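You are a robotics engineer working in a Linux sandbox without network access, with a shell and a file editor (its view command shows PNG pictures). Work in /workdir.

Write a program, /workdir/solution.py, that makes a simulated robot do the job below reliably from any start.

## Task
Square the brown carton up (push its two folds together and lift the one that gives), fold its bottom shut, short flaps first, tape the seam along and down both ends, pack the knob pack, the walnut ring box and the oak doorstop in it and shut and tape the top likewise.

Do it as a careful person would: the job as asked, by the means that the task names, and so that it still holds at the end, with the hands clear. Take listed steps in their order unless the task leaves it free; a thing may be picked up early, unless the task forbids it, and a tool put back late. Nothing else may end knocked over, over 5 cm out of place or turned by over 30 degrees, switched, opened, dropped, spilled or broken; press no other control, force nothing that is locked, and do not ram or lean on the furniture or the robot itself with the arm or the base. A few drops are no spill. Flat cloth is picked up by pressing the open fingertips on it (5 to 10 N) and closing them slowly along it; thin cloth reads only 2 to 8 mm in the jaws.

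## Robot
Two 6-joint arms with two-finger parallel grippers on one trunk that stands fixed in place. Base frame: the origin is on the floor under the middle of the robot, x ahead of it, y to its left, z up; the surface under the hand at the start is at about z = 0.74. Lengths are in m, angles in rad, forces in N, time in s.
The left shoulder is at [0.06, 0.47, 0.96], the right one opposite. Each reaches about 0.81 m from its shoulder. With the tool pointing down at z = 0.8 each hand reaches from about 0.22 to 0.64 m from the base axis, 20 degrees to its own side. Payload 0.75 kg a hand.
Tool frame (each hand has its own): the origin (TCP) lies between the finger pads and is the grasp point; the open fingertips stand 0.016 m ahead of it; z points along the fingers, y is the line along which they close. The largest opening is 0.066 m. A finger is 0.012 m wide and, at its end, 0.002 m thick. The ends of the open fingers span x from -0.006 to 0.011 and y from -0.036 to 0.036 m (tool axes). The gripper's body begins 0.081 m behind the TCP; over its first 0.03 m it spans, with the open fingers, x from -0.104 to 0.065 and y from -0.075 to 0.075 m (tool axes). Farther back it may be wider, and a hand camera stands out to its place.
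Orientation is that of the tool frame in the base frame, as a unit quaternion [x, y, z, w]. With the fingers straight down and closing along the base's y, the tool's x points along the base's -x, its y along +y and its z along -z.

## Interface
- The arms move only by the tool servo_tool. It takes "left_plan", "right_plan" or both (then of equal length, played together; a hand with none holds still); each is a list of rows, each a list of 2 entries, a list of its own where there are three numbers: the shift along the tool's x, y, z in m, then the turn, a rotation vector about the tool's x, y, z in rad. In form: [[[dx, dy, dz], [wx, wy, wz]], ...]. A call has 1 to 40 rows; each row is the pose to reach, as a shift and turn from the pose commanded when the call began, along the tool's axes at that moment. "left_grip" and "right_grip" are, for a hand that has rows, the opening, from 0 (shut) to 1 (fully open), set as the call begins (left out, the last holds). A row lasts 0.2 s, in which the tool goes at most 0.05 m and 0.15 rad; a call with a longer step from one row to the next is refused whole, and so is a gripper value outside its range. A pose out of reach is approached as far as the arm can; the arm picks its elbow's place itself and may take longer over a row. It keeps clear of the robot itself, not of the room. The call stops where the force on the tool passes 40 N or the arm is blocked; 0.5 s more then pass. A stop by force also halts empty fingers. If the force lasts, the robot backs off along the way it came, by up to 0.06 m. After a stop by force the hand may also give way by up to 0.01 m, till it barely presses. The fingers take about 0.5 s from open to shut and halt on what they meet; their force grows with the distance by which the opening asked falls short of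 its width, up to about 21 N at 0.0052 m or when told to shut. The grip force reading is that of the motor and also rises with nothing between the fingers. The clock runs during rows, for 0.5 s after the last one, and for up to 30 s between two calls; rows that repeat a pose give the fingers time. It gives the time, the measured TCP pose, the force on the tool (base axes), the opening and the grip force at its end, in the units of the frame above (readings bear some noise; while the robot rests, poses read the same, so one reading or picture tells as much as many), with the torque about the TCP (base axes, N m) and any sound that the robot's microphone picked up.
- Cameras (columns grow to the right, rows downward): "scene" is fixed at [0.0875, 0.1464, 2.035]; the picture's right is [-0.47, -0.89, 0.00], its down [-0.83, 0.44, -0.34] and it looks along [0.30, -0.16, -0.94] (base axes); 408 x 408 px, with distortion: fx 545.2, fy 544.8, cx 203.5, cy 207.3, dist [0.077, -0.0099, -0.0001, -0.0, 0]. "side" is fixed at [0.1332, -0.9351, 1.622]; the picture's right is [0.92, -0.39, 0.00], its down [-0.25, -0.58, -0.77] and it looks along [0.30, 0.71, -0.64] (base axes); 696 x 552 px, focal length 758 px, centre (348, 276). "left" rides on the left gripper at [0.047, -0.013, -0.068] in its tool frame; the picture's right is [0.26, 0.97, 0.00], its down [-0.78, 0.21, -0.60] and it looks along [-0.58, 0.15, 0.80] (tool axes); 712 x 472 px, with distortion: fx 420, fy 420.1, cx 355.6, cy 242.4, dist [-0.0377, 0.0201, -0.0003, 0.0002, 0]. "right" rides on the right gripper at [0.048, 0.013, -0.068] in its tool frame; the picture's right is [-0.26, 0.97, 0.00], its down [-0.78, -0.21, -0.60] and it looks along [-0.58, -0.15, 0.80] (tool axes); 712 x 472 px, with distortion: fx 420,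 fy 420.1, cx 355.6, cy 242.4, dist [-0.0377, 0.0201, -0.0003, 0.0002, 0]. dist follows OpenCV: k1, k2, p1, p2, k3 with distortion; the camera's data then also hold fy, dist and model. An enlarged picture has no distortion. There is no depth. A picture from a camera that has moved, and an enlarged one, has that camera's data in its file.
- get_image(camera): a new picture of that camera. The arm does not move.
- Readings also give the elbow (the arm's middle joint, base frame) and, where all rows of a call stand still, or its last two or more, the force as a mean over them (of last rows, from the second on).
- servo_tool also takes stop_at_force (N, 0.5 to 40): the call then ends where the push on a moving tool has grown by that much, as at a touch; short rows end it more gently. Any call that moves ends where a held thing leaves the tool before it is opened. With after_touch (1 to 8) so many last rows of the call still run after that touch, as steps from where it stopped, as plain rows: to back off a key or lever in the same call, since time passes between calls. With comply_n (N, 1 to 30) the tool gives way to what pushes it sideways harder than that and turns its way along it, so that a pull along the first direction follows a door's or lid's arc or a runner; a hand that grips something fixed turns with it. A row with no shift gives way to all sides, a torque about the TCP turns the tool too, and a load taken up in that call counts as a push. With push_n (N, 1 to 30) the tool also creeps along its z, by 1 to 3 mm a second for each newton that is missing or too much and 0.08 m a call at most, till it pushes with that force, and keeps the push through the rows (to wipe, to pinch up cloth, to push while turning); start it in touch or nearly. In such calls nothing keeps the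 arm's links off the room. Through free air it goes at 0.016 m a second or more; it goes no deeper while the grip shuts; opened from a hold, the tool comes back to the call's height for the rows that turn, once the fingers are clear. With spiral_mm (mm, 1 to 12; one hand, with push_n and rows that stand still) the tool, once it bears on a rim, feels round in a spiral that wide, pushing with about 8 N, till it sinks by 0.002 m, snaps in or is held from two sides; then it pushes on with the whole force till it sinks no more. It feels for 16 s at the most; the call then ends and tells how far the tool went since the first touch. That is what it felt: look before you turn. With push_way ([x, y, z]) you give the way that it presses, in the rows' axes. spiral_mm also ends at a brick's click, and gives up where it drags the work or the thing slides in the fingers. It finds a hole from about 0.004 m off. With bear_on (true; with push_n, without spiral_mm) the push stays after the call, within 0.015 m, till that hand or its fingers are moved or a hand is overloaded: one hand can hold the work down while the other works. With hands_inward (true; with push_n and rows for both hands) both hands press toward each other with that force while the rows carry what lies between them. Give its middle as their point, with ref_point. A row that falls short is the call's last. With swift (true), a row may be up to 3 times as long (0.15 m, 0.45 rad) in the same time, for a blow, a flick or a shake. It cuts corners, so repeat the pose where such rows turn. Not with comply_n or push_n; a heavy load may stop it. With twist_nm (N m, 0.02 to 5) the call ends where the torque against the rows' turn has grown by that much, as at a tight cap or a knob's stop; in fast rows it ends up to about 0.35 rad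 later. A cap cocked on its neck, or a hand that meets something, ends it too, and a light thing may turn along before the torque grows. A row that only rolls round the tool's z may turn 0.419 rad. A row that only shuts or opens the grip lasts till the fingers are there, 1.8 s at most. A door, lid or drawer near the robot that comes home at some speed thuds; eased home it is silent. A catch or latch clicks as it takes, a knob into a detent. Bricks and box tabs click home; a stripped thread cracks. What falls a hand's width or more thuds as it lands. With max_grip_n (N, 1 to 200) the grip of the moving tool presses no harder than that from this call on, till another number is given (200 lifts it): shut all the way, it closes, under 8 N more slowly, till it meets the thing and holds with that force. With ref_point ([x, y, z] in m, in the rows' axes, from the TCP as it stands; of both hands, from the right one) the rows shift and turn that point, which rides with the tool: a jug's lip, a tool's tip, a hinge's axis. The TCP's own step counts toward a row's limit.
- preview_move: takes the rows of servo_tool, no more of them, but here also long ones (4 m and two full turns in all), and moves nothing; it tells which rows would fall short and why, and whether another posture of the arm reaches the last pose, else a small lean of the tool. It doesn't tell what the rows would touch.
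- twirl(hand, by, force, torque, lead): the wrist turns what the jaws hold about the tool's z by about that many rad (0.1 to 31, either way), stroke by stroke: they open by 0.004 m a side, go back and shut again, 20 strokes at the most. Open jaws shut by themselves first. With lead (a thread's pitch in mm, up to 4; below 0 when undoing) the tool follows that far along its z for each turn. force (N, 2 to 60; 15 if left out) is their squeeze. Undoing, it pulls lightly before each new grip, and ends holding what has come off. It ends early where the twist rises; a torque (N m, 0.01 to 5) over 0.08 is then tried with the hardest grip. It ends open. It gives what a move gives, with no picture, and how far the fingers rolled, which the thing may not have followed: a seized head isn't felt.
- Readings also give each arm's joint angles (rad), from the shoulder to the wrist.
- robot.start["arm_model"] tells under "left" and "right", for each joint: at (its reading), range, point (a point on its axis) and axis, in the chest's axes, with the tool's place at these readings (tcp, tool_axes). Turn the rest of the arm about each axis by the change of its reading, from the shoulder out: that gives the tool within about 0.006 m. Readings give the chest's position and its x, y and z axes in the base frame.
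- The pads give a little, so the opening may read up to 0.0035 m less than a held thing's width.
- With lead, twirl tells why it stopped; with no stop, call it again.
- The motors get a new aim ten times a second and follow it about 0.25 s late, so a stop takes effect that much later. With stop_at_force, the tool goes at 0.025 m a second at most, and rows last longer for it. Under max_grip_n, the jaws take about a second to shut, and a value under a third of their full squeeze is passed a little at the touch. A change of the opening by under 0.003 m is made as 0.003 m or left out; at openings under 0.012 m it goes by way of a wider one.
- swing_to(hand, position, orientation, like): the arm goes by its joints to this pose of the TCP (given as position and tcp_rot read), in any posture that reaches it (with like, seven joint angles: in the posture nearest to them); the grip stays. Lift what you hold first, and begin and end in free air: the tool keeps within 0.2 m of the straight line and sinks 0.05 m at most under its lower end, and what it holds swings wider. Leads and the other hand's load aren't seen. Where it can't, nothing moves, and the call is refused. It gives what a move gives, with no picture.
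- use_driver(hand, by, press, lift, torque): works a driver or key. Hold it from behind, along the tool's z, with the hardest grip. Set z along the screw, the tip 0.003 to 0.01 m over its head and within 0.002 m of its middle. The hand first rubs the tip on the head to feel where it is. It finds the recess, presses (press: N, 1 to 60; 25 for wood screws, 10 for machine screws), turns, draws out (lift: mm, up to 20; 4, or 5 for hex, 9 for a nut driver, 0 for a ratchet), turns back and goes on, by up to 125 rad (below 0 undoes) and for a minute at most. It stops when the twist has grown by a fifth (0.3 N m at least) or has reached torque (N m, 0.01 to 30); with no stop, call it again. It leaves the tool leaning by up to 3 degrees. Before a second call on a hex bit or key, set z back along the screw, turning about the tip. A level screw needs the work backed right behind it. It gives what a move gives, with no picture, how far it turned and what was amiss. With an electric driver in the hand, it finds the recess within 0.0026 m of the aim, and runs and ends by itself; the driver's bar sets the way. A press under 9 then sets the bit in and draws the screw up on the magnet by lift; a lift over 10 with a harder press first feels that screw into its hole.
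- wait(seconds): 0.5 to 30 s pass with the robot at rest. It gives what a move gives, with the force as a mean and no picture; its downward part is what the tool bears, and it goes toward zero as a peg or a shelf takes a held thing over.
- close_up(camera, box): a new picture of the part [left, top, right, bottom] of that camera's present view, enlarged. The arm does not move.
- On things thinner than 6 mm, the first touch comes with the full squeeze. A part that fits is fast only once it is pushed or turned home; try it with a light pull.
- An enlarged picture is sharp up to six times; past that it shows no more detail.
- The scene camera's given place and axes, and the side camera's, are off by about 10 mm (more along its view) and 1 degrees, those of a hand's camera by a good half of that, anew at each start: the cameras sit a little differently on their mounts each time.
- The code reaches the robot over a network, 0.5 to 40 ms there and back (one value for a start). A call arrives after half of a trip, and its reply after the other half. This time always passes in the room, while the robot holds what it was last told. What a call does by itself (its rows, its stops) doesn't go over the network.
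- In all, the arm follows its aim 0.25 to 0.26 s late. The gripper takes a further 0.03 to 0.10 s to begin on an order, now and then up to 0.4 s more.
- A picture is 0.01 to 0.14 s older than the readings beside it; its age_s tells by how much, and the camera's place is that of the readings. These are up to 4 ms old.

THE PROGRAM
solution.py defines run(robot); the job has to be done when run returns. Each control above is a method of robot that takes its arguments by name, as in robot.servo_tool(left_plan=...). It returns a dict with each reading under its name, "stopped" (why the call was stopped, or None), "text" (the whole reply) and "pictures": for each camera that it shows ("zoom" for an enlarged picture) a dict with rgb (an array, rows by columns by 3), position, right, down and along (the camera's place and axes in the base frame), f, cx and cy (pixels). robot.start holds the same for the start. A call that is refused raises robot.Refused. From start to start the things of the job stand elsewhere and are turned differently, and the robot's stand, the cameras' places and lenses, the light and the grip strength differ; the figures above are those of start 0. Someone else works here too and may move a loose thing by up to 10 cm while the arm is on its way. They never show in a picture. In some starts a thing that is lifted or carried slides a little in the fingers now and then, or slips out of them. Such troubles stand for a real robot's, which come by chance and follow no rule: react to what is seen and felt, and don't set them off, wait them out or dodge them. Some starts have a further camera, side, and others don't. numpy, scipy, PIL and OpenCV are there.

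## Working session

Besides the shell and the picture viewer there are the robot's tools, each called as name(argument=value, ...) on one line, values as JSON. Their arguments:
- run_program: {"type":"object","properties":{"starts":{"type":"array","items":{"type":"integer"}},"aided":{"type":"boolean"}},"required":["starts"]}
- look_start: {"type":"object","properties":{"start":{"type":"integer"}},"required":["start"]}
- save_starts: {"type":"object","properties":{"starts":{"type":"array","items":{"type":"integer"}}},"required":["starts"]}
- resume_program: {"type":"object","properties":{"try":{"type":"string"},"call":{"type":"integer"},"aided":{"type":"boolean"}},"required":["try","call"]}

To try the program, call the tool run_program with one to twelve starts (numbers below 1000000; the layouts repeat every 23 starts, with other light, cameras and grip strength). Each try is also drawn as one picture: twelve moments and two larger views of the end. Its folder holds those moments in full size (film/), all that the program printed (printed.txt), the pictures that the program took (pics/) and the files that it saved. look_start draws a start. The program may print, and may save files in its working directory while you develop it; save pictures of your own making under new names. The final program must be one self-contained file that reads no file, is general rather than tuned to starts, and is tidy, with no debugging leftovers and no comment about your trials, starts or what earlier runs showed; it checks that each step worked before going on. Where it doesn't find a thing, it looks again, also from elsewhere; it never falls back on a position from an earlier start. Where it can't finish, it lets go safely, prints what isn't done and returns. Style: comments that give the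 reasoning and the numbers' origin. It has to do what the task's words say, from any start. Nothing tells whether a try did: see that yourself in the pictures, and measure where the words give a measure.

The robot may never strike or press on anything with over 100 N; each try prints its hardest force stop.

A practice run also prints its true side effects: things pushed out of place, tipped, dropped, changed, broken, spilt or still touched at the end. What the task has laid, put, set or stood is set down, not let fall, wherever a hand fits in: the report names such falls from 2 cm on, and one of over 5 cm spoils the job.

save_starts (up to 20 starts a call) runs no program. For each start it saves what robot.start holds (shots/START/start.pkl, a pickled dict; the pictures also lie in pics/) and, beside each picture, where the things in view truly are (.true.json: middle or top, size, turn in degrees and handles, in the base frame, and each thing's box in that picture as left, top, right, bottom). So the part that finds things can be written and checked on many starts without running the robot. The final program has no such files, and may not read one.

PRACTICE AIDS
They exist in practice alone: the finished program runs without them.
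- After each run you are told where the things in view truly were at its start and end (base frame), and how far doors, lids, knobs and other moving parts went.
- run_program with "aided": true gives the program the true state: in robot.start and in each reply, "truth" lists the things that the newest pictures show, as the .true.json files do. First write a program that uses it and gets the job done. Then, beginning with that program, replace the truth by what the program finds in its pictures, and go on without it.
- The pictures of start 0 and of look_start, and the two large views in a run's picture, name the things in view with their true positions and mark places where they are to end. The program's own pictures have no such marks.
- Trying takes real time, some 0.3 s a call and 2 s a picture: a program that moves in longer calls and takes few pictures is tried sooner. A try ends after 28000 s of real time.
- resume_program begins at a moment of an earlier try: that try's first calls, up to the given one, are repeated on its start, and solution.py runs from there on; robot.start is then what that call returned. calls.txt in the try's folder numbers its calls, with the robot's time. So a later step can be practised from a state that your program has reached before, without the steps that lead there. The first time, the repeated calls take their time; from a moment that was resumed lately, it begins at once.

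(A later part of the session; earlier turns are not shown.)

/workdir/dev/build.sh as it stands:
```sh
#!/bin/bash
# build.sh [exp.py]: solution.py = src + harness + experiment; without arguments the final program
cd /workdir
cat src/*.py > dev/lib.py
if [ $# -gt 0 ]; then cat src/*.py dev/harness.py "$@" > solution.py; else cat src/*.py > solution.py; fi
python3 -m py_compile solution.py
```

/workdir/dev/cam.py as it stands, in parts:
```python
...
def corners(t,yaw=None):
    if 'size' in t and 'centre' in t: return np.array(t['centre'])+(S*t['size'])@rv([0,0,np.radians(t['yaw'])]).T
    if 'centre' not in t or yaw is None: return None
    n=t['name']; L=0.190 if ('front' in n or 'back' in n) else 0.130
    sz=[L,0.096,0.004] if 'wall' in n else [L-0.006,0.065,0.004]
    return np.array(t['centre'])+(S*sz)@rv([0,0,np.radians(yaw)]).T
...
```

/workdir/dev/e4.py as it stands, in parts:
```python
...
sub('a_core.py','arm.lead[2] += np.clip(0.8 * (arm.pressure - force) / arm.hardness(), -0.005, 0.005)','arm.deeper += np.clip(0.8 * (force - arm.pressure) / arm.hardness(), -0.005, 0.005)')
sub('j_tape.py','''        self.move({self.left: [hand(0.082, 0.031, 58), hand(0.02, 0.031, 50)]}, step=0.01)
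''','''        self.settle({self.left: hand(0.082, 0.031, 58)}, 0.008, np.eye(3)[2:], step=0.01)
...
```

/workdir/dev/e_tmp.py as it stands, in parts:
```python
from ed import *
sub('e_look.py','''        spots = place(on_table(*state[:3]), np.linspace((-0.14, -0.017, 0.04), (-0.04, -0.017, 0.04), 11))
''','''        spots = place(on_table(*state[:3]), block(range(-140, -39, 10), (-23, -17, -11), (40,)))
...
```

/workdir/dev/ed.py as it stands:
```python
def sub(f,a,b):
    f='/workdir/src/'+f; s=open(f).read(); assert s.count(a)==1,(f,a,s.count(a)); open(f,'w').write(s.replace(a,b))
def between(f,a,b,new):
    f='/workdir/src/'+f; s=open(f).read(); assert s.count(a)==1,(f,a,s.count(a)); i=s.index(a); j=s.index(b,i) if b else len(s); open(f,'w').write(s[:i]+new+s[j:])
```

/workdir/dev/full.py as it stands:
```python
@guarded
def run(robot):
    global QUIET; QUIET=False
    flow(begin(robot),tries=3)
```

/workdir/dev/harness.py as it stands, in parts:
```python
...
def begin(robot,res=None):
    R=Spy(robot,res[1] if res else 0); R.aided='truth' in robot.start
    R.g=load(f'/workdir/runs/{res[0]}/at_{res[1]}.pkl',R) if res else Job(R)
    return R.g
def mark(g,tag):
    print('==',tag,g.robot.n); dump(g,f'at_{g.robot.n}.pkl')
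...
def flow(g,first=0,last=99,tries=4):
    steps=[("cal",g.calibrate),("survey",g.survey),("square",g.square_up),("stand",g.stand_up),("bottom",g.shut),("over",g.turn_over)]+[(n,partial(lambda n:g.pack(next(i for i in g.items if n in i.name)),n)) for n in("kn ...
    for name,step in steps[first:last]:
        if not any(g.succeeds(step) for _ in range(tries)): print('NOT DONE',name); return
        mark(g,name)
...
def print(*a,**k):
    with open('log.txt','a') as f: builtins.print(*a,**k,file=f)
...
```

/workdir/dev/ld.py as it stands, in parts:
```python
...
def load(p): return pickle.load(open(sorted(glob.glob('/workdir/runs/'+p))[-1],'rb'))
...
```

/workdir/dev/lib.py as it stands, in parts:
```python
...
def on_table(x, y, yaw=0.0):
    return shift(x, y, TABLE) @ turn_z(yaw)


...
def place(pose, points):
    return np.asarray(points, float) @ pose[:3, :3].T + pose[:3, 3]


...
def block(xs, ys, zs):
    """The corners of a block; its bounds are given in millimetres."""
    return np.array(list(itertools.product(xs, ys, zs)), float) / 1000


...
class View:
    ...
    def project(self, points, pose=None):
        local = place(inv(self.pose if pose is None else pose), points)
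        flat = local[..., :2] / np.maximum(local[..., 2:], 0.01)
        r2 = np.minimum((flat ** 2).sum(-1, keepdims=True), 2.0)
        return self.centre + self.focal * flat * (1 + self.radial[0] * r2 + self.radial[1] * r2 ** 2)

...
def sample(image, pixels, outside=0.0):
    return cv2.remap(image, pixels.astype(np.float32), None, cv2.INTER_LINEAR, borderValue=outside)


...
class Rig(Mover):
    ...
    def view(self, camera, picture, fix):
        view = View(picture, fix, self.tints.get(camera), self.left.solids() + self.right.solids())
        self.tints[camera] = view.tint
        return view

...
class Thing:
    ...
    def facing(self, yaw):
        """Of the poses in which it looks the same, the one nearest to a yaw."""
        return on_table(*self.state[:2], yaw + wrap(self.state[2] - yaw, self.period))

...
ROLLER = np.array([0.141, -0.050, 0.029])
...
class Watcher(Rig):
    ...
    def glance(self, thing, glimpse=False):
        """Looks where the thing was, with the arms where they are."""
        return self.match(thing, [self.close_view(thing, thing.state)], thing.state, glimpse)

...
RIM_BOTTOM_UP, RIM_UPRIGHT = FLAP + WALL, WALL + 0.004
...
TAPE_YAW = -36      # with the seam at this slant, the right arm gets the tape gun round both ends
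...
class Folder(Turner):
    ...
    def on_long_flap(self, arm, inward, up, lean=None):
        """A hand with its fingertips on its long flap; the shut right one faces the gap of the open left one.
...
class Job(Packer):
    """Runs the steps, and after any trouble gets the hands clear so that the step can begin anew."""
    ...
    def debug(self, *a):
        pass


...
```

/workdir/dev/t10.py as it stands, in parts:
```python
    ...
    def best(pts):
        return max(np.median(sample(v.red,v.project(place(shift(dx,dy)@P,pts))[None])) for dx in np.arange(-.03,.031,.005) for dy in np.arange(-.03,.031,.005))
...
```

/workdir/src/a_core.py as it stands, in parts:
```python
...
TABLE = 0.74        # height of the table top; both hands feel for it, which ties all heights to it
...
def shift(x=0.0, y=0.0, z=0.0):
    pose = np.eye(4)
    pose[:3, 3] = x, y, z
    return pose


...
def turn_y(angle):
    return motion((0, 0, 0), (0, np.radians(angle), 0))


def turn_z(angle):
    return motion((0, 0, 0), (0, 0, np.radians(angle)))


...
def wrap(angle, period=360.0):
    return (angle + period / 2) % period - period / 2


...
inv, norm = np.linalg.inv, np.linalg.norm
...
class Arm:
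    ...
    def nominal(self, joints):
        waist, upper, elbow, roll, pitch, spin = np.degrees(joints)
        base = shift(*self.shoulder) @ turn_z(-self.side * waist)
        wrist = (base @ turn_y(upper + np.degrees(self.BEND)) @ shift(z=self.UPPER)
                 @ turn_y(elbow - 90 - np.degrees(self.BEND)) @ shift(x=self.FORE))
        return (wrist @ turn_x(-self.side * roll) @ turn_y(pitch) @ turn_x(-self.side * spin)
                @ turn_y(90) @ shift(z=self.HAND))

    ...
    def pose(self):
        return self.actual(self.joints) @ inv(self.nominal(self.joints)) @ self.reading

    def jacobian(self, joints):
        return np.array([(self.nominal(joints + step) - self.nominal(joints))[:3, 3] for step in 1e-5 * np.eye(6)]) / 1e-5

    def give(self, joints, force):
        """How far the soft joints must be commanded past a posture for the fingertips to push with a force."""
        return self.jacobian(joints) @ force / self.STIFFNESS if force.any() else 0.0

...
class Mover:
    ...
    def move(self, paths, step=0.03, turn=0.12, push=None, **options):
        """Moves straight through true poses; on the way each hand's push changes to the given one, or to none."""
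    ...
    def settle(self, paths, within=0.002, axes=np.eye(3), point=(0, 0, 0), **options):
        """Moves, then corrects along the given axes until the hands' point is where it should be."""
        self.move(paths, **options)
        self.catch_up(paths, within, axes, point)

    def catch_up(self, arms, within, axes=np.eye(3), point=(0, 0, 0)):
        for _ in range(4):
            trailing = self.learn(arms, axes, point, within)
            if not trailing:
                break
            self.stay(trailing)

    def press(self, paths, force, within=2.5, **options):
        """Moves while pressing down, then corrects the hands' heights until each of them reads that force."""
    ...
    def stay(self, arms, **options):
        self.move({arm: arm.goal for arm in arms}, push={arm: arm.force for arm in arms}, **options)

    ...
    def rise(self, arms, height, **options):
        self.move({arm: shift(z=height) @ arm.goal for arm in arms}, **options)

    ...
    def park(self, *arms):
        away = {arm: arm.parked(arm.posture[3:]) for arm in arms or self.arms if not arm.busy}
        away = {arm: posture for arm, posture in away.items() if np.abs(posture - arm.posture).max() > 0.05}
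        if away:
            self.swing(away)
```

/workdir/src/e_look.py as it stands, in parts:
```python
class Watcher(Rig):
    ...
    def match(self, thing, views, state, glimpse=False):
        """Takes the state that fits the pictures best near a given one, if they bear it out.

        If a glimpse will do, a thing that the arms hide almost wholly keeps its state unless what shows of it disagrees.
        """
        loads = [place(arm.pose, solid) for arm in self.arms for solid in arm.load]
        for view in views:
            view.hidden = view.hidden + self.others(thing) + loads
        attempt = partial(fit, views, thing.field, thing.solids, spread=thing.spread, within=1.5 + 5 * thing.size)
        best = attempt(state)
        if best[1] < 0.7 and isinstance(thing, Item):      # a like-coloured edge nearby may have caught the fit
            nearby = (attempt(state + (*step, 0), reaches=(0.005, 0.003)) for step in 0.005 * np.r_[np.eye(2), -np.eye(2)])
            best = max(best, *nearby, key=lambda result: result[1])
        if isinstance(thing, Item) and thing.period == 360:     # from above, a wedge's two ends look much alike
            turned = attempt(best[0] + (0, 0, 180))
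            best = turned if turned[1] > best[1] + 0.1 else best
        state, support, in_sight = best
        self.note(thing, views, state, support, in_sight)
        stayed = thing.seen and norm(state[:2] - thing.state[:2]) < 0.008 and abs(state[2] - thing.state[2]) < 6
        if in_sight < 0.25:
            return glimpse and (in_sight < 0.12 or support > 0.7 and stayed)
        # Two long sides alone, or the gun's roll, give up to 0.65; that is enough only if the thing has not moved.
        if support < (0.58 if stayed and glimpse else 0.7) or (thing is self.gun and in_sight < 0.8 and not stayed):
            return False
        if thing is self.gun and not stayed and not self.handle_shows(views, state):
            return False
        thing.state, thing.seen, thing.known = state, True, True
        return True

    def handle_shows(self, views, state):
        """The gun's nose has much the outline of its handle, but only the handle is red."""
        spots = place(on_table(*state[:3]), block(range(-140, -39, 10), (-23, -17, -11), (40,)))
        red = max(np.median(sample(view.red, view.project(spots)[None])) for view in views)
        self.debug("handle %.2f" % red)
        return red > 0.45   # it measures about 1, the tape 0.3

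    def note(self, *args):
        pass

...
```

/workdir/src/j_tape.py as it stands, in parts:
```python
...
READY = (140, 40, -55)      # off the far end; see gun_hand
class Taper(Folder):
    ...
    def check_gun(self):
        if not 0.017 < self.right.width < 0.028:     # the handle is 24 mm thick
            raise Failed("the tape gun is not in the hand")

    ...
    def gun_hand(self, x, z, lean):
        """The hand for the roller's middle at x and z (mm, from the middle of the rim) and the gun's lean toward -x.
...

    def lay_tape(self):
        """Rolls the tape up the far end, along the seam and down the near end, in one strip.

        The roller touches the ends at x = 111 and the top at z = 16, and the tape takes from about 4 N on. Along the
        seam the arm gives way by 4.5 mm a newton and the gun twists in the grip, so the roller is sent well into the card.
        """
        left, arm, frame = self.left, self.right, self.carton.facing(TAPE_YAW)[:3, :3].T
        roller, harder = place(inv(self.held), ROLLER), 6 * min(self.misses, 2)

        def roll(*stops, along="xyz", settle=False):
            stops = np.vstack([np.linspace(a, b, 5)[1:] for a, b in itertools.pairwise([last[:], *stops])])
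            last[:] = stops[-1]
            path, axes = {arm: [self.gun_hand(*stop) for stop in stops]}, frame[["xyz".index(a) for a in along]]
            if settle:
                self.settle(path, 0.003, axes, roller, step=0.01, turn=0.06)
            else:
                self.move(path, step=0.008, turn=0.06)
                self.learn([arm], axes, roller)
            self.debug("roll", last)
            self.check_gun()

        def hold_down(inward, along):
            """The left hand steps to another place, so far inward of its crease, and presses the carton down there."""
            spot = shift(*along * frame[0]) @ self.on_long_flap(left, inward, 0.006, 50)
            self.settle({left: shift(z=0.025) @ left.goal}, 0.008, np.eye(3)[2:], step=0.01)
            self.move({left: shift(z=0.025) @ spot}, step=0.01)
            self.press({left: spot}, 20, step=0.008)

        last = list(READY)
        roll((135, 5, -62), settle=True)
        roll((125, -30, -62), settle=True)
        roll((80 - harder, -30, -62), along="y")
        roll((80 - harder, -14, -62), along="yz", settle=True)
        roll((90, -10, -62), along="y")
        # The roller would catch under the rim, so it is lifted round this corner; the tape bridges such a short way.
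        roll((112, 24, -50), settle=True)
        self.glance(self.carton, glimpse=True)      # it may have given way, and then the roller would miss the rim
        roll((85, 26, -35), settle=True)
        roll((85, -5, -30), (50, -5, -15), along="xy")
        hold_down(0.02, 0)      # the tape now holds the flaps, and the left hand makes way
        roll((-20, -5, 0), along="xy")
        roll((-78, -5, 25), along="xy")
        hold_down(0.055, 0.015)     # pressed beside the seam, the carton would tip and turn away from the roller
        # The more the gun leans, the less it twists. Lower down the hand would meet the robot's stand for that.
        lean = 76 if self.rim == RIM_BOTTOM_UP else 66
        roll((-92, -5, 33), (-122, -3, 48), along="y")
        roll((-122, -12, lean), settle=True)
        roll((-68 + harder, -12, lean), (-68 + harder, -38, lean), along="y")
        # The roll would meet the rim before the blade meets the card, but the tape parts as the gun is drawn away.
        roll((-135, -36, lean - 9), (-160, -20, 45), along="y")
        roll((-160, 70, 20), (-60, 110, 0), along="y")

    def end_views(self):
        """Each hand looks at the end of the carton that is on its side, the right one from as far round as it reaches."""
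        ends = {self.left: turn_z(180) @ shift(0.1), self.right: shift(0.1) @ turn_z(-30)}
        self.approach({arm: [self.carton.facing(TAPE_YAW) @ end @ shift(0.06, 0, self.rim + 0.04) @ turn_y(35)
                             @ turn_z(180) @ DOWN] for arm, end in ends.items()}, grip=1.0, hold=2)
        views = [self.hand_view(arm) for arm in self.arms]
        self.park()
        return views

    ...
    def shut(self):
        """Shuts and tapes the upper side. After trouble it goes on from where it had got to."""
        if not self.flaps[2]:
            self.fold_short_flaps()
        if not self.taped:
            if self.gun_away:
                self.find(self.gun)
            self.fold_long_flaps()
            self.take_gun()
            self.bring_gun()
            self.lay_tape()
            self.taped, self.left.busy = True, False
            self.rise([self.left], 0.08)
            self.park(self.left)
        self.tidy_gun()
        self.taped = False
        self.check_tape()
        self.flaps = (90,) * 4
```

```bash
cd /workdir/dev; cat > ed1.py <<'E'
from ed import *
between('e_look.py','    def handle_shows','    def note','''    def handle_shows(self, views, state):
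        """The gun's nose has much the outline of its handle, but only the handle is red rather than orange."""
        spots = place(on_table(*state[:3]), block(range(-140, -39, 10), (-23, -17, -11), (40,)))
        hue = max(np.median(sample(2 * view.red - view.warm, view.project(spots)[None])) for view in views)
        return hue > 0.1    # it measures 0.2 where it glares and up to 0.9 elsewhere; tape and card are below 0

''')
sub('e_look.py','if best[1] < 0.7 and isinstance(thing, Item): ','if best[1] < 0.7 and thing is not self.carton: ')
E
python3 ed1.py; cd ../runs; for r in 096_start39 096_start33; do echo "## $r"; awk '/== stand/{f=1} f{print} /tape [01]/{if(f)exit}' $r/log.txt | grep -E "roll|hold|tape [01]|held|FAIL|STOP" | cut -c1-140; done
```

```text
## 096_start39
337 held : 324 -80 854 -33 90 W 87.6 bb88 fb90 lb90 rb90 bt3 | l -5 0 -1 w66 | r -1 0 5 w0
355 hold seat [ 3  0  4  0 -5  1] 0.68 ['0.066', '0.022']
357 roll [135   5 -62] : 325 -80 854 -33 90 W 87.6 bb88 fb90 lb90 rb90 bt3 | l -5 0 -1 w66 | r -4 -2 5 w22
358 roll [125 -30 -62] : 325 -80 854 -33 90 W 87.6 bb88 fb90 lb90 rb90 bt3 | l -5 0 -1 w66 | r -1 -4 1 w22
359 roll [ 80 -30 -62] : 324 -80 854 -33 90 W 87.6 bb88 fb90 lb90 rb90 bt3 | l -5 0 -1 w66 | r -19 27 15 w22
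362 roll [ 80 -14 -62] : 324 -80 854 -33 90 W 87.6 bb88 fb90 lb90 rb90 bt3 | l -5 0 -1 w66 | r -22 23 3 w22
363 roll [ 90 -10 -62] : 324 -80 854 -33 90 W 87.6 bb88 fb90 lb90 rb90 bt3 | l -5 0 -1 w66 | r -14 9 -20 w22
366 roll [112  24 -50] : 324 -80 854 -33 90 W 87.6 bb88 fb90 lb90 rb90 bt3 | l -5 0 -1 w66 | r -5 -3 5 w22
368 roll [ 85  26 -35] : 325 -80 854 -33 90 W 87.6 bb88 fb90 lb90 rb90 bt3 | l -5 0 -1 w66 | r -5 -4 2 w22
369 roll [ 50  -5 -15] : 325 -80 854 -33 90 W 87.6 bb89 fb90 lb91 rb90 bt3 | l -6 -1 -1 w66 | r -11 1 -19 w22
377 roll [-20  -5   0] : 324 -81 854 -33 90 W 87.6 bb89 fb90 lb90 rb90 | l -10 -2 -1 w66 | r 2 -8 -21 w22
378 roll [-78  -5  25] : 324 -81 854 -33 90 W 87.6 bb89 fb90 lb90 rb90 | l -10 -2 -1 w66 | r -1 0 -21 w22
385 roll [-122   -3   48] : 324 -81 854 -33 90 W 87.6 bb89 fb90 lb90 rb90 | l -13 -3 -2 w66 | r 5 -6 -9 w22
389 roll [-122  -12   76] : 324 -81 854 -33 90 W 87.6 bb90 fb90 lb90 rb90 | l -12 -3 -1 w66 | r -1 -5 5 w22
390 roll [-68 -38  76] : 331 -98 854 -27 90 W 87.6 bb90 fb90 lb90 rb90 | l -12 -3 -1 w66 | r 35 -11 -18 w22
391 roll [-160  -20   45] : 331 -98 854 -27 90 W 87.6 bb90 fb90 lb90 rb90 | l -12 -3 -1 w66 | r 6 -12 -2 w22
393 roll [-60 110   0] : 331 -98 854 -27 90 W 87.6 bb90 fb90 lb90 rb90 | l -11 -3 -1 w66 | r -4 -18 -3 w22
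401 hold seat [ 2  1  2 -3  3 -1] 0.90 ['0.066', '0.022']
417 tape 1.00 [20. 60.]
## 096_start33
355 held : 321 -84 854 -33 90 W 87.0 bb88 fb90 lb90 rb90 bt2 | l -6 -2 -1 w65 | r -1 -1 3 w0
377 hold seat [ 3  1  2  0 -1  0] 0.69 ['0.065', '0.022']
380 roll [135   5 -62] : 322 -84 854 -33 90 W 87.0 bb88 fb90 lb90 rb90 bt2 | l -7 -1 -1 w65 | r -3 -2 2 w22
383 roll [125 -30 -62] : 322 -84 854 -33 90 W 87.0 bb88 fb90 lb90 rb90 bt2 | l -7 -2 -1 w65 | r -3 0 4 w22
384 roll [ 80 -30 -62] : 322 -84 854 -33 90 W 87.0 bb88 fb90 lb90 rb90 bt2 | l -7 -2 -1 w65 | r -20 24 8 w22
386 roll [ 80 -14 -62] : 322 -84 854 -33 90 W 87.1 bb88 fb90 lb90 rb90 bt2 | l -7 -2 -1 w65 | r -20 21 4 w22
387 roll [ 90 -10 -62] : 322 -84 854 -33 90 W 87.1 bb88 fb90 lb90 rb90 bt2 | l -7 -2 -1 w65 | r -14 11 -14 w22
388 roll [112  24 -50] : 322 -84 854 -33 90 W 87.1 bb88 fb90 lb90 rb90 bt2 | l -7 -2 -1 w65 | r -6 -1 6 w22
392 roll [ 85  26 -35] : 322 -84 854 -33 90 W 87.1 bb88 fb90 lb90 rb90 bt2 | l -7 -2 -1 w65 | r -6 -4 4 w22
393 roll [ 50  -5 -15] : 321 -85 854 -33 90 W 87.1 bb89 fb90 lb90 rb90 | l -11 -4 -1 w65 | r -14 4 -18 w22
402 roll [-20  -5   0] : 319 -87 854 -33 90 W 87.1 bb89 fb90 lb90 rb90 | l -16 -5 1 w66 | r 6 -12 -20 w22
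403 roll [-78  -5  25] : 319 -87 854 -33 90 W 87.1 bb89 fb90 lb90 rb90 | l -16 -5 1 w66 | r 0 -1 -20 w22
410 roll [-122   -3   48] : 320 -87 854 -33 90 W 87.1 bb90 fb90 lb90 rb90 ft2 | l -18 -7 -1 w66 | r 3 -6 -10 w22
415 roll [-122  -12   76] : 320 -87 854 -33 90 W 87.1 bb90 fb90 lb90 rb90 ft2 | l -17 -7 -1 w66 | r -1 -5 5 w22
416 roll [-68 -38  76] : 326 -101 854 -28 90 W 87.1 bb90 fb90 lb90 rb90 | l -17 -7 -1 w66 | r 26 -10 -19 w22
417 roll [-160  -20   45] : 326 -101 854 -28 90 W 87.1 bb90 fb90 lb90 rb90 | l -16 -7 -1 w66 | r 4 -11 0 w23
419 roll [-60 110   0] : 326 -101 854 -28 90 W 87.0 bb90 fb90 lb90 rb90 | l -15 -6 -1 w66 | r -4 -17 0 w22
428 hold seat [ -2   0  -2  -1 -11   0] 0.85 ['0.066', '0.022']
444 tape 1.00 [40. 55.]
```

```bash
cd /workdir/runs; grep -h "tape [01]" 09[56]_*/log.txt | awk '{print $3,$4,$5,$6}' | tr '\n' ';'; echo; for d in 09[56]_*; do echo -n "$d: "; grep "tape [01]" $d/log.txt | cut -d' ' -f3- | tr '\n' ' '; grep -h " hold seat" $d/log.txt | head -0; echo; done; python3 - <<'E'
import pickle
S=pickle.load(open('/workdir/shots/39/start.pkl','rb')); print(S['text'][:1500]); print(S.keys())
E
```

```text
1.00 [40. 60.] ;1.00 [70. 70.] ;1.00 [35. 40.] ;1.00 [70. 70.] ;1.00 [40. 40.] ;1.00 [70. 40.] ;1.00 [60. 60.] ;1.00 [70. 70.] ;1.00 [55. 10.] ;1.00 [55. 10.] ;1.00 [55. 10.] ;1.00 [35. 60.] ;1.00 [70. 45.] ;1.00 [40. 60.] ;1.00 [70. 40.] ;1.00 [40. 60.] ;1.00 [70. 70.] ;1.00 [55. 40.] ;1.00 [70. 70.] ;1.00 [60. 40.] ;1.00 [70. 70.] ;1.00 [40. 55.] ;1.00 [70. 70.] ;1.00 [35. 60.] ;0.07 [10. 10.] ;1.00 [10. 55.] ;1.00 [40. 55.] ;1.00 [70. 70.] ;1.00 [55. 60.] ;1.00 [70. 70.] ;1.00 [60. 40.] ;1.00 [70. 70.] ;1.00 [40. 40.] ;1.00 [70. 45.] ;1.00 [60. 40.] ;1.00 [70. 70.] ;1.00 [20. 60.] ;1.00 [20. 60.] ;1.00 [15. 65.] ;0.33 [10. 10.] ;1.00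 [10. 60.] ;1.00 [10. 65.] ;
095_start14: 1.00 [40. 60.] 1.00 [70. 70.] 
095_start20: 1.00 [35. 40.] 1.00 [70. 70.] 
095_start21: 
095_start23: 
095_start24: 1.00 [40. 40.] 1.00 [70. 40.] 
095_start25: 1.00 [60. 60.] 1.00 [70. 70.] 
095_start28: 1.00 [55. 10.] 1.00 [55. 10.] 1.00 [55. 10.] 
095_start29: 1.00 [35. 60.] 1.00 [70. 45.] 
095_start30: 1.00 [40. 60.] 1.00 [70. 40.] 
095_start31: 1.00 [40. 60.] 1.00 [70. 70.] 
095_start32: 
095_start7: 1.00 [55. 40.] 1.00 [70. 70.] 
096_start21: 1.00 [60. 40.] 1.00 [70. 70.] 
096_start23: 1.00 [40. 55.] 1.00 [70. 70.] 
096_start28: 1.00 [35. 60.] 0.07 [10. 10.] 
096_start32: 1.00 [10. 55.] 
096_start33: 1.00 [40. 55.] 1.00 [70. 70.] 
096_start34: 1.00 [55. 60.] 1.00 [70. 70.] 
096_start35: 1.00 [60. 40.] 1.00 [70. 70.] 
096_start36: 1.00 [40. 40.] 1.00 [70. 45.] 
096_start37: 1.00 [60. 40.] 1.00 [70. 70.] 
096_start38: 
096_start39: 1.00 [20. 60.] 1.00 [20. 60.] 1.00 [15. 65.] 
096_start40: 0.33 [10. 10.] 1.00 [10. 60.] 1.00 [10. 65.] 
time_s: 0.0
left_position: [0.3491, 0.0506, 0.9972]
left_tcp_rot: [0.003, 1.0, 0.011, -0.007]
left_wrist_force: [-0.4, 0.2, -0.8]
left_torque: [-0.03, 0.01, 0.0]
left_grip_width: 0.066
left_grasp_force: 0.0
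left_joint angles: [0.967, 0.585, 0.0, 0.92, 0.0, 1.663, 0.96]
left_elbow: [0.1819, 0.293, 1.1769]
right_position: [0.4393, -0.3425, 1.0004]
right_tcp_rot: [-0.001, 1.0, -0.003, -0.009]
right_wrist_force: [-0.8, -0.3, 1.0]
right_torque: [-0.01, 0.03, 0.0]
right_grip_width: 0.066
right_grasp_force: 0.0
right_joint angles: [0.325, 0.166, 0.0, 1.559, 0.0, 1.438, 0.321]
right_elbow: [0.1621, -0.4361, 1.2458]
chest position: [0.0001, -0.0, 0.9597]
chest axes: [[1.0, -0.0004, 0.0], [0.0004, 1.0, 0.0], [0.0, 0.0, 1.0]]
dict_keys(['stopped', 'text', 'time_s', 'left_position', 'left_tcp_rot', 'left_wrist_force', 'left_torque', 'left_grip_width', 'left_grasp_force', 'left_joint angles', 'left_elbow', 'right_position', 'right_tcp_rot', 'right_wrist_force', 'right_torque', 'right_grip_width', 'right_grasp_force', 'right_joint angles', 'right_elbow', 'chest position', 'chest axes', 'pictures', 'arm_model'])
```

```bash
cd /workdir/runs; awk '$1>=355 && $1<=394' 096_start39/trace.txt | cut -c1-190; python3 - <<'E'
import json,glob
t=json.load(open('/workdir/shots/39/pics/000_side.true.json')) if glob.glob('/workdir/shots/39/pics/000_side.true.json') else json.load(open('/workdir/shots/39/pics/000_scene.true.json'))
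for x in (t if isinstance(t,list) else t.get('things',[])):
    if 'gun' in x['name'] or 'tape' in x['name']: print(x)
E
```

```text
355 close zoom<see_gun
356 servo settle<roll r [618 -197 978] c[1 -1 21] F[-6 -1 -4] w22 [gun [590 -178 935] 148 t88]
357 servo catch_up<settle r [623 -195 994] c[0 -1 23] F[-8 -1 -5] w22 [gun [595 -177 951] 148 t88]
358 servo settle<roll r [624 -197 930] c[2 -2 20] F[2 0 -2] w22 [gun [590 -174 894] 148 t89]
359 servo roll<lay_tape r [605 -201 916] c[-16 29 34] F[18 -4 -6] w22 [gun [572 -178 879] 145 t88]
360 servo settle<roll r [606 -197 925] c[-15 29 41] F[5 -4 -8] w22 [gun [574 -175 887] 145 t88]
361 servo catch_up<settle r [607 -197 942] c[-15 29 43] F[5 -4 -7] w22 [gun [575 -175 905] 145 t88]
362 servo catch_up<settle r [608 -197 944] c[-16 29 44] F[5 -3 -8] w22
363 servo roll<lay_tape r [608 -189 971] c[-7 16 21] F[-9 -4 -3] w22 [gun [575 -167 934] 146 t89]
364 servo settle<roll r [609 -183 1022] c[-6 3 41] F[0 0 -7] w22 [gun [581 -166 979] 149 t87]
365 servo catch_up<settle r [605 -181 1020] c[-6 4 37] F[14 2 -3] w22
366 servo catch_up<settle r [603 -180 1017] c[-6 4 39] F[15 2 -3] w22
367 close zoom<close_view
368 servo settle<roll r [557 -146 1062] c[-8 3 35] F[10 4 -3] w22 [gun [539 -137 1013] 151 t87]
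369 servo roll<lay_tape r [489 -100 1090] c[-13 8 14] F[7 1 4] w22 [gun [485 -100 1039] 150 t89]
370 servo settle<hold_down l [353 -35 912] c[6 -3 27] F[0 0 -3] w66
371 servo catch_up<settle l [354 -36 928] c[5 -2 26] F[-1 0 -3] w66
372 servo hold_down<lay_tape l [392 16 931] c[4 -1 24] F[2 -2 -2] w66
373 servo press<hold_down l [392 18 907] c[0 7 -14] F[2 -2 14] w66
374 servo press<hold_down l [393 16 907] c[-1 9 -18] F[4 -2 16] w66
375 servo press<hold_down l [394 16 906] c[-3 9 -23] F[4 -3 19] w66
376 servo press<hold_down l [394 15 905] c[-3 10 -25] F[3 -2 20] w66
377 servo roll<lay_tape r [378 -25 1106] c[-6 -1 12] F[3 3 3] w22 [gun [384 -34 1058] -140 t89]
378 servo roll<lay_tape r [265 47 1103] c[-5 3 12] F[0 -6 -2] w22 [gun [286 25 1066] -37 t88]
379 servo settle<hold_down l [392 19 929] c[4 -4 26] F[-1 0 -2] w66
380 servo hold_down<lay_tape l [388 -18 944] c[0 -4 12] F[-6 6 -1] w66
381 servo press<hold_down l [389 -18 908] c[-5 6 -18] F[1 0 16] w66
382 servo press<hold_down l [390 -19 907] c[-5 7 -22] F[5 -2 18] w66
383 servo press<hold_down l [390 -20 907] c[-6 8 -27] F[3 -2 19] w66
384 servo press<hold_down l [391 -21 906] c[-7 9 -29] F[5 -3 21] w66
385 servo roll<lay_tape r [166 117 1059] c[1 1 23] F[2 -10 -6] w22 [gun [196 87 1038] -36 t87]
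386 servo settle<roll r [125 152 975] c[-3 1 24] F[2 -5 -5] w22 [gun [161 119 978] -34 t86]
387 servo catch_up<settle r [126 148 952] c[-2 1 40] F[-3 14 -7] w22 [gun [162 115 956] -34 t86]
388 servo catch_up<settle r [125 148 955] c[-2 1 45] F[-1 0 -8] w22
389 servo catch_up<settle r [125 148 962] c[-3 1 43] F[0 0 -7] w22
390 servo roll<lay_tape r [134 123 958] c[34 -5 21] F[-7 7 -2] w22 [carton [331 -98 854] -27 t90] [gun [172 93 960] -31 t87]
391 servo roll<lay_tape r [140 140 1039] c[6 -4 37] F[-2 12 -2] w22 [gun [170 110 1015] -36 t86]
392 servo roll<lay_tape r [327 24 1199] c[-3 -11 35] F[1 2 -4] w22 [gun [333 12 1149] -94 t86]
393 servo roll<lay_tape r [352 8 1204] c[-5 -10 35] F[-1 1 -7] w22 [gun [355 -2 1153] -144 t86]
394 servo rise<shut l [389 -20 983] c[0 -2 27] F[-1 1 -3] w66
{'name': 'red tape gun', 'centre': [0.434, -0.561, 0.769], 'size': [0.307, 0.125, 0.058], 'yaw': 10.0, 'tilt': 0, 'foot_top_z': [0.74, 0.798], 'handles': [[0.345, -0.594, 0.769]], 'box': [465, 448, 684, 552]}
```

```bash
cd /workdir; grep -n "deeper\|\.give(\|jacobian(\|\.force" src/*.py | cut -c1-170; cat dev/t4.py | head -60
```

```text
src/a_core.py:165:        self.force = np.zeros(3)    # what the fingertips are to push with at the goal
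src/a_core.py:166:        self.deeper = 0.0           # how much lower than reckoned they have to be sent for that
src/a_core.py:188:    def jacobian(self, joints):
src/a_core.py:193:        return self.jacobian(joints) @ force / self.STIFFNESS if force.any() else 0.0
src/a_core.py:196:        """The force for each metre by which fingertips that cannot slide are sent deeper; it is 1 to 5 N a millimetre."""
src/a_core.py:197:        jacobian = self.jacobian(self.joints)
src/a_core.py:356:            arm.deeper *= arm in push
src/a_core.py:357:            lead = arm.lead - (0, 0, arm.deeper)
src/a_core.py:359:            forces[arm] = np.linspace(arm.force, push.get(arm, np.zeros(3)), len(poses) + 1)[1:]
src/a_core.py:360:        self.play({arm: [joints + arm.give(joints, force) for joints, force in zip(path, forces[arm])]
src/a_core.py:363:            arm.goal, arm.posture, arm.force = poses[-1], postures[arm][-1], forces[arm][-1]
src/a_core.py:393:                arm.deeper += np.clip(0.8 * (force - arm.pressure) / arm.hardness(), -0.005, 0.005)
src/a_core.py:397:        self.move({arm: arm.goal for arm in arms}, push={arm: arm.force for arm in arms}, **options)
src/i_flaps.py:27:                paths[backing], push[backing] = backing.goal, np.r_[-sum(push.values())[:2] / 2, backing.force[2]]
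src/i_flaps.py:54:        self.move(together([hands(145), hands(155)]), step=0.008, push={arm: arm.force for arm in self.arms})
from dry import *
pl=Dry.play
S=[]
def spy(s,postures,**k):
    w=where()
    if 'swing_gun' in w and s.right in postures and s.right.load:
        S.extend((np.degrees(np.arccos((s.right.actual(q)@inv(s.held))[2,2])),s.right.outline(q)[:,2].min(),s.right.outline(q)[:,0].max(),*q[3:]) for q in postures[s.right])
    pl(s,postures,**k)
Dry.play=spy
def one(n):
  for rim in (RIM_BOTTOM_UP,RIM_UPRIGHT):
    S.clear()
    g=setup(n,int(sys.argv[1])); g.items=[]; g.expect(on_table(*WORK-.008,TAPE_YAW),rim,85,65); g.moved=None; g.misses=n%3
    try: g.shut()
    except Failed as e: print(n,'FAIL',[f.name for f in traceback.extract_tb(e.__traceback__)][2:],e); continue
    A=np.array(S)
    print(n,len(A),'slope',A[:,0].min().round(),'low',A[:,1].min().round(3),'far',A[:,2].max().round(3),{k:round(v*1e3) for k,v in g.hits.items()},flush=True)
from multiprocessing import Pool
Pool(2).map(one,range(23),1)
```

```bash
cd /workdir/dev; cp -r ../src src_096; cat > ed2.py <<'E'
from ed import *
sub('a_core.py','''        self.force = np.zeros(3)    # what the fingertips are to push with at the goal
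        self.deeper = 0.0           # how much lower than reckoned they have to be sent for that
''','''        self.force = np.zeros(3)    # what the hand is to push with at the goal
        self.point = np.zeros(3)    # where it pushes, in its own frame: with the fingertips or with a tool
        self.deeper = np.zeros(3)   # how much farther than reckoned it has to be sent for that
''')
sub('a_core.py','''        return np.array([(self.nominal(joints + step) - self.nominal(joints))[:3, 3] for step in 1e-5 * np.eye(6)]) / 1e-5
''','''        moved = [place(self.nominal(joints + step), self.point) for step in 1e-5 * np.eye(6)]
        return (moved - place(self.nominal(joints), self.point)) / 1e-5
''')
sub('a_core.py','for the fingertips to push with a force','for the hand to push with a force')
sub('a_core.py','lead = arm.lead - (0, 0, arm.deeper)','lead = arm.lead + arm.deeper')
sub('a_core.py','arm.deeper += np.clip(0.8','arm.deeper[2] -= np.clip(0.8')
between('j_tape.py','    def lay_tape','    def end_views','''    def lay_tape(self):
        """Rolls the tape up the far end, along the seam and down the near end, in one strip.

        The roller touches the ends at x = 111 and the top at z = 16. The tape takes from about 4 N on, and bridges
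        up to 40 mm where it is not pressed. The gun twists in the grip unless it leans nearly the way that it pushes.
        """
        left, arm, frame = self.left, self.right, self.carton.facing(TAPE_YAW)[:3, :3].T
        roller = arm.point = place(inv(self.held), ROLLER)
        on_end, on_top = frame[0] * (6.5 + min(self.misses, 2)), frame[2] * -9

        def roll(*stops, push=None, within=0.003):
            stops = np.vstack([np.linspace(a, b, 5)[1:] for a, b in itertools.pairwise([last[:], *stops])])
            last[:] = stops[-1]
            free = frame if push is None else frame[np.abs(frame @ push) < 1]
            self.move({arm: [self.gun_hand(*stop) for stop in stops]}, step=0.008, turn=0.07,
                      push=None if push is None else {arm: push})
            if push is not None:    # what gun and carton give is made up for
                way = push / norm(push)
                arm.deeper = way * np.clip(place(arm.pose - arm.goal, roller) @ way, 0, 0.012)
                self.stay([arm])
            self.catch_up([arm], within, free, roller)
            self.debug("roll", last)
            self.check_gun()

        def hold_down(inward, up, lean):
            """The left hand steps to another place, so far inward of its crease, and presses the carton down there."""
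            spot = self.on_long_flap(left, inward, up, lean)
            self.settle({left: shift(z=0.025) @ left.goal}, 0.008, np.eye(3)[2:], step=0.01)
            self.move({left: shift(z=0.025) @ spot}, step=0.01)
            self.press({left: spot}, 20, step=0.008)

        last = list(READY)
        roll((135, 5, -62), within=0.006)
        roll((118, -32, -62))
        roll((111, -32, -62), push=-on_end, within=0.006)
        roll((111, -10, -62), push=-on_end)
        # The roller would catch under the rim, so it is lifted round the corners.
        roll((118, -8, -62), (116, 22, -45), within=0.005)
        self.glance(self.carton, glimpse=True)      # it may have given way, and then the roller would miss the rim
        roll((100, 26, -25), (86, 24, -5))
        roll((86, 16, -5), push=on_top, within=0.006)
        roll((55, 16, 0), push=on_top, within=0.006)
        hold_down(0.02, 0.006, 50)      # the tape now holds the flaps, and the left hand makes way
        roll((-20, 16, 5), push=on_top, within=0.006)
        roll((-84, 16, 15), push=on_top, within=0.004)
        lean = 76 if self.rim == RIM_BOTTOM_UP else 66      # lower down, the hand would meet the robot's stand
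        roll((-90, 24, 20), (-116, 22, 45), (-120, 5, lean), within=0.008)
        hold_down(0.045, 0.002, 5)      # only the very ends of the fingers do not slide on card
        roll((-118, -12, lean))
        roll((-111, -12, lean), push=on_end, within=0.006)
        roll((-111, -44, lean), push=on_end, within=0.004)
        # The roll would meet the rim before the blade meets the card, but the tape parts as the gun is drawn away.
        roll((-135, -36, lean - 9), (-160, -20, 45), (-165, 70, 25), within=0.02)
        self.taped, left.busy = True, False
        self.rise([left], 0.08)
        self.park(left)
        roll((-60, 110, 0), within=0.02)

''')
sub('j_tape.py','''            self.taped, self.left.busy = True, False
            self.rise([self.left], 0.08)
            self.park(self.left)
''','')
E
python3 ed2.py
cat >> harness.py <<'E'
def true_roller(g):
    """true roller in the true carton frame (mm), carton centre and yaw, twist of the gun against what is reckoned"""
    R=g.robot
    if not all(any(t['name']==n for t in R.last.get('truth',[])) for n in('brown carton','red tape gun')): R.get_image(camera='scene')
    c,u=R.T['brown carton'],R.T['red tape gun']; yaw=TAPE_YAW+wrap(c['yaw']-TAPE_YAW,180); F=turn_z(yaw)
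    side=np.sign((g.carton.state[:2]-c['centre'][:2])@F[:2,1]); C=shift(*c['centre'][:2],TABLE+g.rim)@F@shift(y=side*0.067)
    G=g.right.pose@inv(g.held); d=np.subtract(u['handles'][0],u['centre']); d=d/norm(d)
    loc=G[:3,:3].T@d; a0=np.degrees(np.arctan2(-17,-94)); tw=wrap(np.degrees(np.arctan2(loc[1],loc[0]))-a0); sw=np.degrees(np.arcsin(loc[2]))
    Gt=G@turn_y(sw)@turn_z(tw); Gt[:3,3]=np.array(u['centre'])-Gt[:3,:3]@(0,0,0.029)
    I=lambda v:' '.join('%d'%round(x) for x in v)
    return f"true [{I(place(inv(C)@Gt,ROLLER)*1e3)}] own [{I(place(inv(C)@G,ROLLER)*1e3)}] tw {tw:.0f} sw {sw:.0f} C {I(C[:2,3]*1e3)} {yaw:.0f} fl {max(abs(t['now']-90) for n,t in R.T.items() if 'flap' in n and 'now' in t and ('front' in n or 'back' in n) and ('bottom' in n)==(g.rim==RIM_BOTTOM_UP)):.0f} lead {I(F[:3,:3].T@g.right.lead*1e3)} d{norm(g.right.deeper)*1e3:.0f}"+('' if u['n']>=R.n-1 else ' OLD')
_dbg3=Job.debug
def _dbg4(s,*a):
    if isinstance(a[0],str) and a[0]=='roll' and s.robot.aided: print(s.robot.n,'roll',*np.round(a[1]).astype(int),true_roller(s))
    else: _dbg3(s,*a)
Job.debug=_dbg4
_lt=Job.lay_tape
def _dlt(s): mark(s,'gun'); _lt(s)
Job.lay_tape=_dlt
E
./build.sh full.py 2>&1; cd /workdir; dev/build.sh dev/full.py; cd dev; OMP_NUM_THREADS=1 timeout 560 python3 t4.py 0 2>&1 | tail -50 | cut -c1-200
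```

```text
cat: full.py: No such file or directory
0 FAIL ['lay_tape', 'rise', 'move', 'follow'] the left arm does not reach [ 0.369 -0.012  0.984]
0 73 slope 62.0 low 0.829 far 0.634 {('stand', 'lay_tape>roll'): 53}
1 FAIL ['lay_tape', 'rise', 'move', 'follow'] the left arm does not reach [ 0.369 -0.012  0.984]
1 75 slope 62.0 low 0.827 far 0.635 {}
2 FAIL ['lay_tape', 'rise', 'move', 'follow'] the left arm does not reach [ 0.369 -0.012  0.984]
2 75 slope 62.0 low 0.83 far 0.633 {}
3 FAIL ['lay_tape', 'rise', 'move', 'follow'] the left arm does not reach [ 0.369 -0.012  0.984]
3 65 slope 60.0 low 0.836 far 0.59 {}
5 75 slope 60.0 low 0.833 far 0.617 {('stand', 'lay_tape>roll'): 32}
4 FAIL ['lay_tape', 'rise', 'move', 'follow'] the left arm does not reach [ 0.369 -0.012  0.984]
4 72 slope 62.0 low 0.827 far 0.635 {('stand', 'lay_tape>roll'): 57}
5 74 slope 60.0 low 0.833 far 0.617 {('stand', 'bring_gun'): 8, ('stand', 'lay_tape>roll'): 59}
6 FAIL ['lay_tape', 'rise', 'move', 'follow'] the left arm does not reach [ 0.369 -0.012  0.984]
6 71 slope 61.0 low 0.834 far 0.626 {('stand', 'bring_gun'): 20, ('stand', 'lay_tape>roll'): 82}
7 FAIL ['lay_tape', 'rise', 'move', 'follow'] the left arm does not reach [ 0.369 -0.012  0.984]
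7 75 slope 61.0 low 0.834 far 0.635 {}
8 FAIL ['lay_tape', 'rise', 'move', 'follow'] the left arm does not reach [ 0.369 -0.012  0.984]
8 72 slope 62.0 low 0.834 far 0.626 {('stand', 'bring_gun'): 22, ('stand', 'lay_tape>roll'): 85}
9 FAIL ['lay_tape', 'rise', 'move', 'follow'] the left arm does not reach [ 0.369 -0.012  0.984]
9 72 slope 62.0 low 0.829 far 0.653 {}
10 FAIL ['lay_tape', 'rise', 'move', 'follow'] the left arm does not reach [ 0.369 -0.012  0.984]
10 75 slope 62.0 low 0.826 far 0.64 {('stand', 'bring_gun'): 8, ('stand', 'lay_tape>roll'): 65}
11 73 slope 59.0 low 0.834 far 0.635 {}
12 73 slope 62.0 low 0.828 far 0.64 {}
11 74 slope 59.0 low 0.834 far 0.637 {}
12 72 slope 62.0 low 0.828 far 0.641 {}
13 75 slope 62.0 low 0.828 far 0.625 {('stand', 'bring_gun'): 7, ('stand', 'lay_tape>roll'): 33}
14 73 slope 56.0 low 0.834 far 0.643 {('hands', 'lay_tape>rise'): 4}
13 74 slope 62.0 low 0.828 far 0.625 {('stand', 'bring_gun'): 8, ('stand', 'lay_tape>roll'): 79}
14 75 slope 56.0 low 0.834 far 0.647 {}
16 67 slope 57.0 low 0.834 far 0.647 {('hands', 'lay_tape>rise'): 4}
15 FAIL ['lay_tape', 'rise', 'move', 'follow'] the left arm does not reach [ 0.369 -0.012  0.984]
15 73 slope 62.0 low 0.829 far 0.637 {}
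16 69 slope 57.0 low 0.834 far 0.648 {}
17 76 slope 62.0 low 0.826 far 0.642 {('stand', 'lay_tape>roll'): 32, ('hands', 'lay_tape>rise'): 3}
17 75 slope 62.0 low 0.826 far 0.645 {('stand', 'bring_gun'): 3, ('stand', 'lay_tape>roll'): 57}
18 FAIL ['lay_tape', 'rise', 'move', 'follow'] the left arm does not reach [ 0.369 -0.012  0.984]
18 65 slope 61.0 low 0.834 far 0.59 {('stand', 'bring_gun'): 16, ('stand', 'lay_tape>roll'): 78}
19 75 slope 61.0 low 0.834 far 0.632 {}
19 75 slope 61.0 low 0.834 far 0.633 {}
20 FAIL ['lay_tape', 'rise', 'move', 'follow'] the left arm does not reach [ 0.369 -0.012  0.984]
20 72 slope 62.0 low 0.829 far 0.641 {}
21 69 slope 57.0 low 0.834 far 0.644 {('hands', 'lay_tape>rise'): 3}
22 FAIL ['lay_tape', 'rise', 'move', 'follow'] the left arm does not reach [ 0.369 -0.012  0.984]
22 75 slope 62.0 low 0.83 far 0.633 {}
21 70 slope 57.0 low 0.834 far 0.646 {}
```

```bash
cd /workdir/dev; grep -n "stand\|hands" dry.py | cut -c1-220; cat > ed3.py <<'E'
from ed import *
sub('j_tape.py','''        self.rise([left], 0.08)
''','''        self.move({left: [self.on_long_flap(left, 0.04, 0.02, 10), self.on_long_flap(left, -0.01, 0.07, 35)]})
''')
E
python3 ed3.py; cd ..; dev/build.sh dev/full.py; cd dev; OMP_NUM_THREADS=1 timeout 560 python3 t4.py 0 2>&1 | tail -50 | cut -c1-200 | grep -v "{}" | sort -n
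```

```text
26:                s.worst('stand',w,np.minimum(pts[:,0]-s.stand-np.minimum(0.45*(pts[:,2]-TABLE),0.03),1.02-pts[:,2]).max())
36:            C=np.vstack([cloud(b) for b in B]); s.worst('hands',w,max(depth((a[:,None]+block(*[(-6,6)]*3)).reshape(-1,3),C) for a in A))
51:        if t is s.carton and s.moved is not None and inspect.stack(0)[1].function in('square','find_standing') and s.calls>s.moved+8:
63:    def check_tape(s): s.find_standing(); s.end_views()
75:    g.stand=(g.leaf[0]-.085) if g.leaf is not None else 1
92:    print(n,seed,'%.0fs'%(time.time()-t),''.join(g.log),*['\n    x %s %s %.0f'%(*k,d*1e3) for k,d in g.hits.items() if not(k[0]=='carton' and 'fold_short' in k[1] or k[0]=='stand' and ('lay_tape' in k[1] or 'bring' in
0 73 slope 62.0 low 0.829 far 0.634 {('stand', 'lay_tape>roll'): 53}
0 75 slope 62.0 low 0.829 far 0.633 {('stand', 'lay_tape>roll'): 32}
4 72 slope 62.0 low 0.827 far 0.635 {('stand', 'lay_tape>roll'): 57}
4 74 slope 62.0 low 0.827 far 0.634 {('stand', 'lay_tape>roll'): 32}
5 74 slope 60.0 low 0.833 far 0.617 {('stand', 'bring_gun'): 8, ('stand', 'lay_tape>roll'): 59}
5 75 slope 60.0 low 0.833 far 0.617 {('stand', 'lay_tape>roll'): 32}
6 69 slope 61.0 low 0.834 far 0.626 {('stand', 'bring_gun'): 20, ('stand', 'lay_tape>roll'): 42}
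6 71 slope 61.0 low 0.834 far 0.626 {('stand', 'bring_gun'): 20, ('stand', 'lay_tape>roll'): 82}
8 72 slope 62.0 low 0.834 far 0.626 {('stand', 'bring_gun'): 22, ('stand', 'lay_tape>roll'): 85}
8 73 slope 62.0 low 0.834 far 0.627 {('stand', 'bring_gun'): 20, ('stand', 'lay_tape>roll'): 43}
10 74 slope 62.0 low 0.826 far 0.638 {('stand', 'lay_tape>roll'): 33}
10 75 slope 62.0 low 0.826 far 0.64 {('stand', 'bring_gun'): 8, ('stand', 'lay_tape>roll'): 65}
13 74 slope 62.0 low 0.828 far 0.625 {('stand', 'bring_gun'): 8, ('stand', 'lay_tape>roll'): 79}
13 75 slope 62.0 low 0.828 far 0.625 {('stand', 'bring_gun'): 7, ('stand', 'lay_tape>roll'): 33}
17 75 slope 62.0 low 0.826 far 0.645 {('stand', 'bring_gun'): 3, ('stand', 'lay_tape>roll'): 57}
17 76 slope 62.0 low 0.826 far 0.642 {('stand', 'lay_tape>roll'): 32}
18 65 slope 61.0 low 0.834 far 0.59 {('stand', 'bring_gun'): 16, ('stand', 'lay_tape>roll'): 78}
18 93 slope 61.0 low 0.834 far 0.59 {('stand', 'bring_gun'): 16, ('stand', 'lay_tape>roll'): 39}
```

```bash
cd /workdir; cat > dev/x1.py <<'E'
@guarded
def run(robot):
    flow(begin(robot,('096_start39',259)),4,5,tries=1)
E
dev/build.sh dev/x1.py
```

```text
(no output)
```

resume_program(try="096_start39", call=259, aided=true)

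```text
start 39: the program ran to its end; ended at 861 s after 183 calls; force stops 0; side effects: none; picture: runs/097_start39/film.png
truly, at the start (base frame, m): brown carton middle [0.39, -0.19, 0.742], turned -90.0 degrees; knob pack middle [0.43, -0.012, 0.756], turned -11.0 degrees; brown carton inside top [0.348, -0.19, 0.808], turned -90.0 degrees; walnut ring box middle [0.325, -0.052, 0.759], turned 31.0 degrees; oak doorstop middle [0.307, 0.065, 0.757], turned 31.0 degrees; brown carton back top flap middle [0.471, -0.32, 0.75], turned to 0.0 degrees (shut 90.0, open 0.0); brown carton back wall middle [0.39, -0.32, 0.75], turned to 178.0 degrees (shut 90.0, open 0.0); brown carton right top flap middle [0.467, -0.35, 0.744], turned to -0.0 degrees (shut 90.0, open 0.0); brown carton right wall middle [0.39, -0.35, 0.744], turned to 2.0 degrees (shut 90.0, open 0.0); brown carton back bottom flap middle [0.309, -0.32, 0.75], turned to 0.0 degrees (shut 90.0, open 0.0); brown carton right bottom flap middle [0.312, -0.35, 0.744], turned to -0.0 degrees (shut 90.0, open 0.0); brown carton front top flap middle [0.471, -0.19, 0.742], turned to 0.0 degrees (shut 90.0, open 0.0); red tape gun middle [0.434, -0.561, 0.769], turned 10.0 degrees; brown carton left top flap middle [0.467, -0.16, 0.748], turned to 0.0 degrees (shut 90.0, open 0.0); brown carton left wall middle [0.39, -0.16, 0.748], turned to 2.0 degrees (shut 90.0, open 0.0); brown carton left bottom flap middle [0.312, -0.16, 0.748], turned to 0.0 degrees (shut 90.0, open 0.0)
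truly, at the end (base frame, m): brown carton middle [0.332, -0.087, 0.854], turned -29.0 degrees; knob pack middle [0.559, -0.419, 0.756], turned -88.0 degrees; brown carton inside top [0.365, -0.029, 0.896], turned -29.0 degrees; walnut ring box middle [0.567, -0.313, 0.759], turned -119.0 degrees; oak doorstop middle [0.309, -0.458, 0.757], turned 87.0 degrees; red tape gun middle [0.434, -0.561, 0.769], turned 10.0 degrees
truly, parts that move: brown carton back top flap turns from 90 (shut) to 0 (open) degrees: 0 at the start, -2.2 to 4.3 on the way, 0.7 at the end; brown carton back wall turns from 90 (shut) to 0 (open) degrees: 178 at the start, 45 to 178 on the way, 93 at the end; brown carton right top flap turns from 90 (shut) to 0 (open) degrees: -0 at the start, -0 to -0 on the way, -0 at the end; brown carton right wall turns from 90 (shut) to 0 (open) degrees: 2 at the start, 2 to 135.1 on the way, 87 at the end; brown carton back bottom flap turns from 90 (shut) to 0 (open) degrees: 0 at the start, -0.9 to 90.4 on the way, 90.3 at the end; brown carton right bottom flap turns from 90 (shut) to 0 (open) degrees: -0 at the start, -10.2 to 148.1 on the way, 90 at the end; brown carton front top flap turns from 90 (shut) to 0 (open) degrees: 0 at the start, -1.3 to 1.6 on the way, 0.5 at the end; brown carton left top flap turns from 90 (shut) to 0 (open) degrees: 0 at the start, 0 to 0 on the way, 0 at the end
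```

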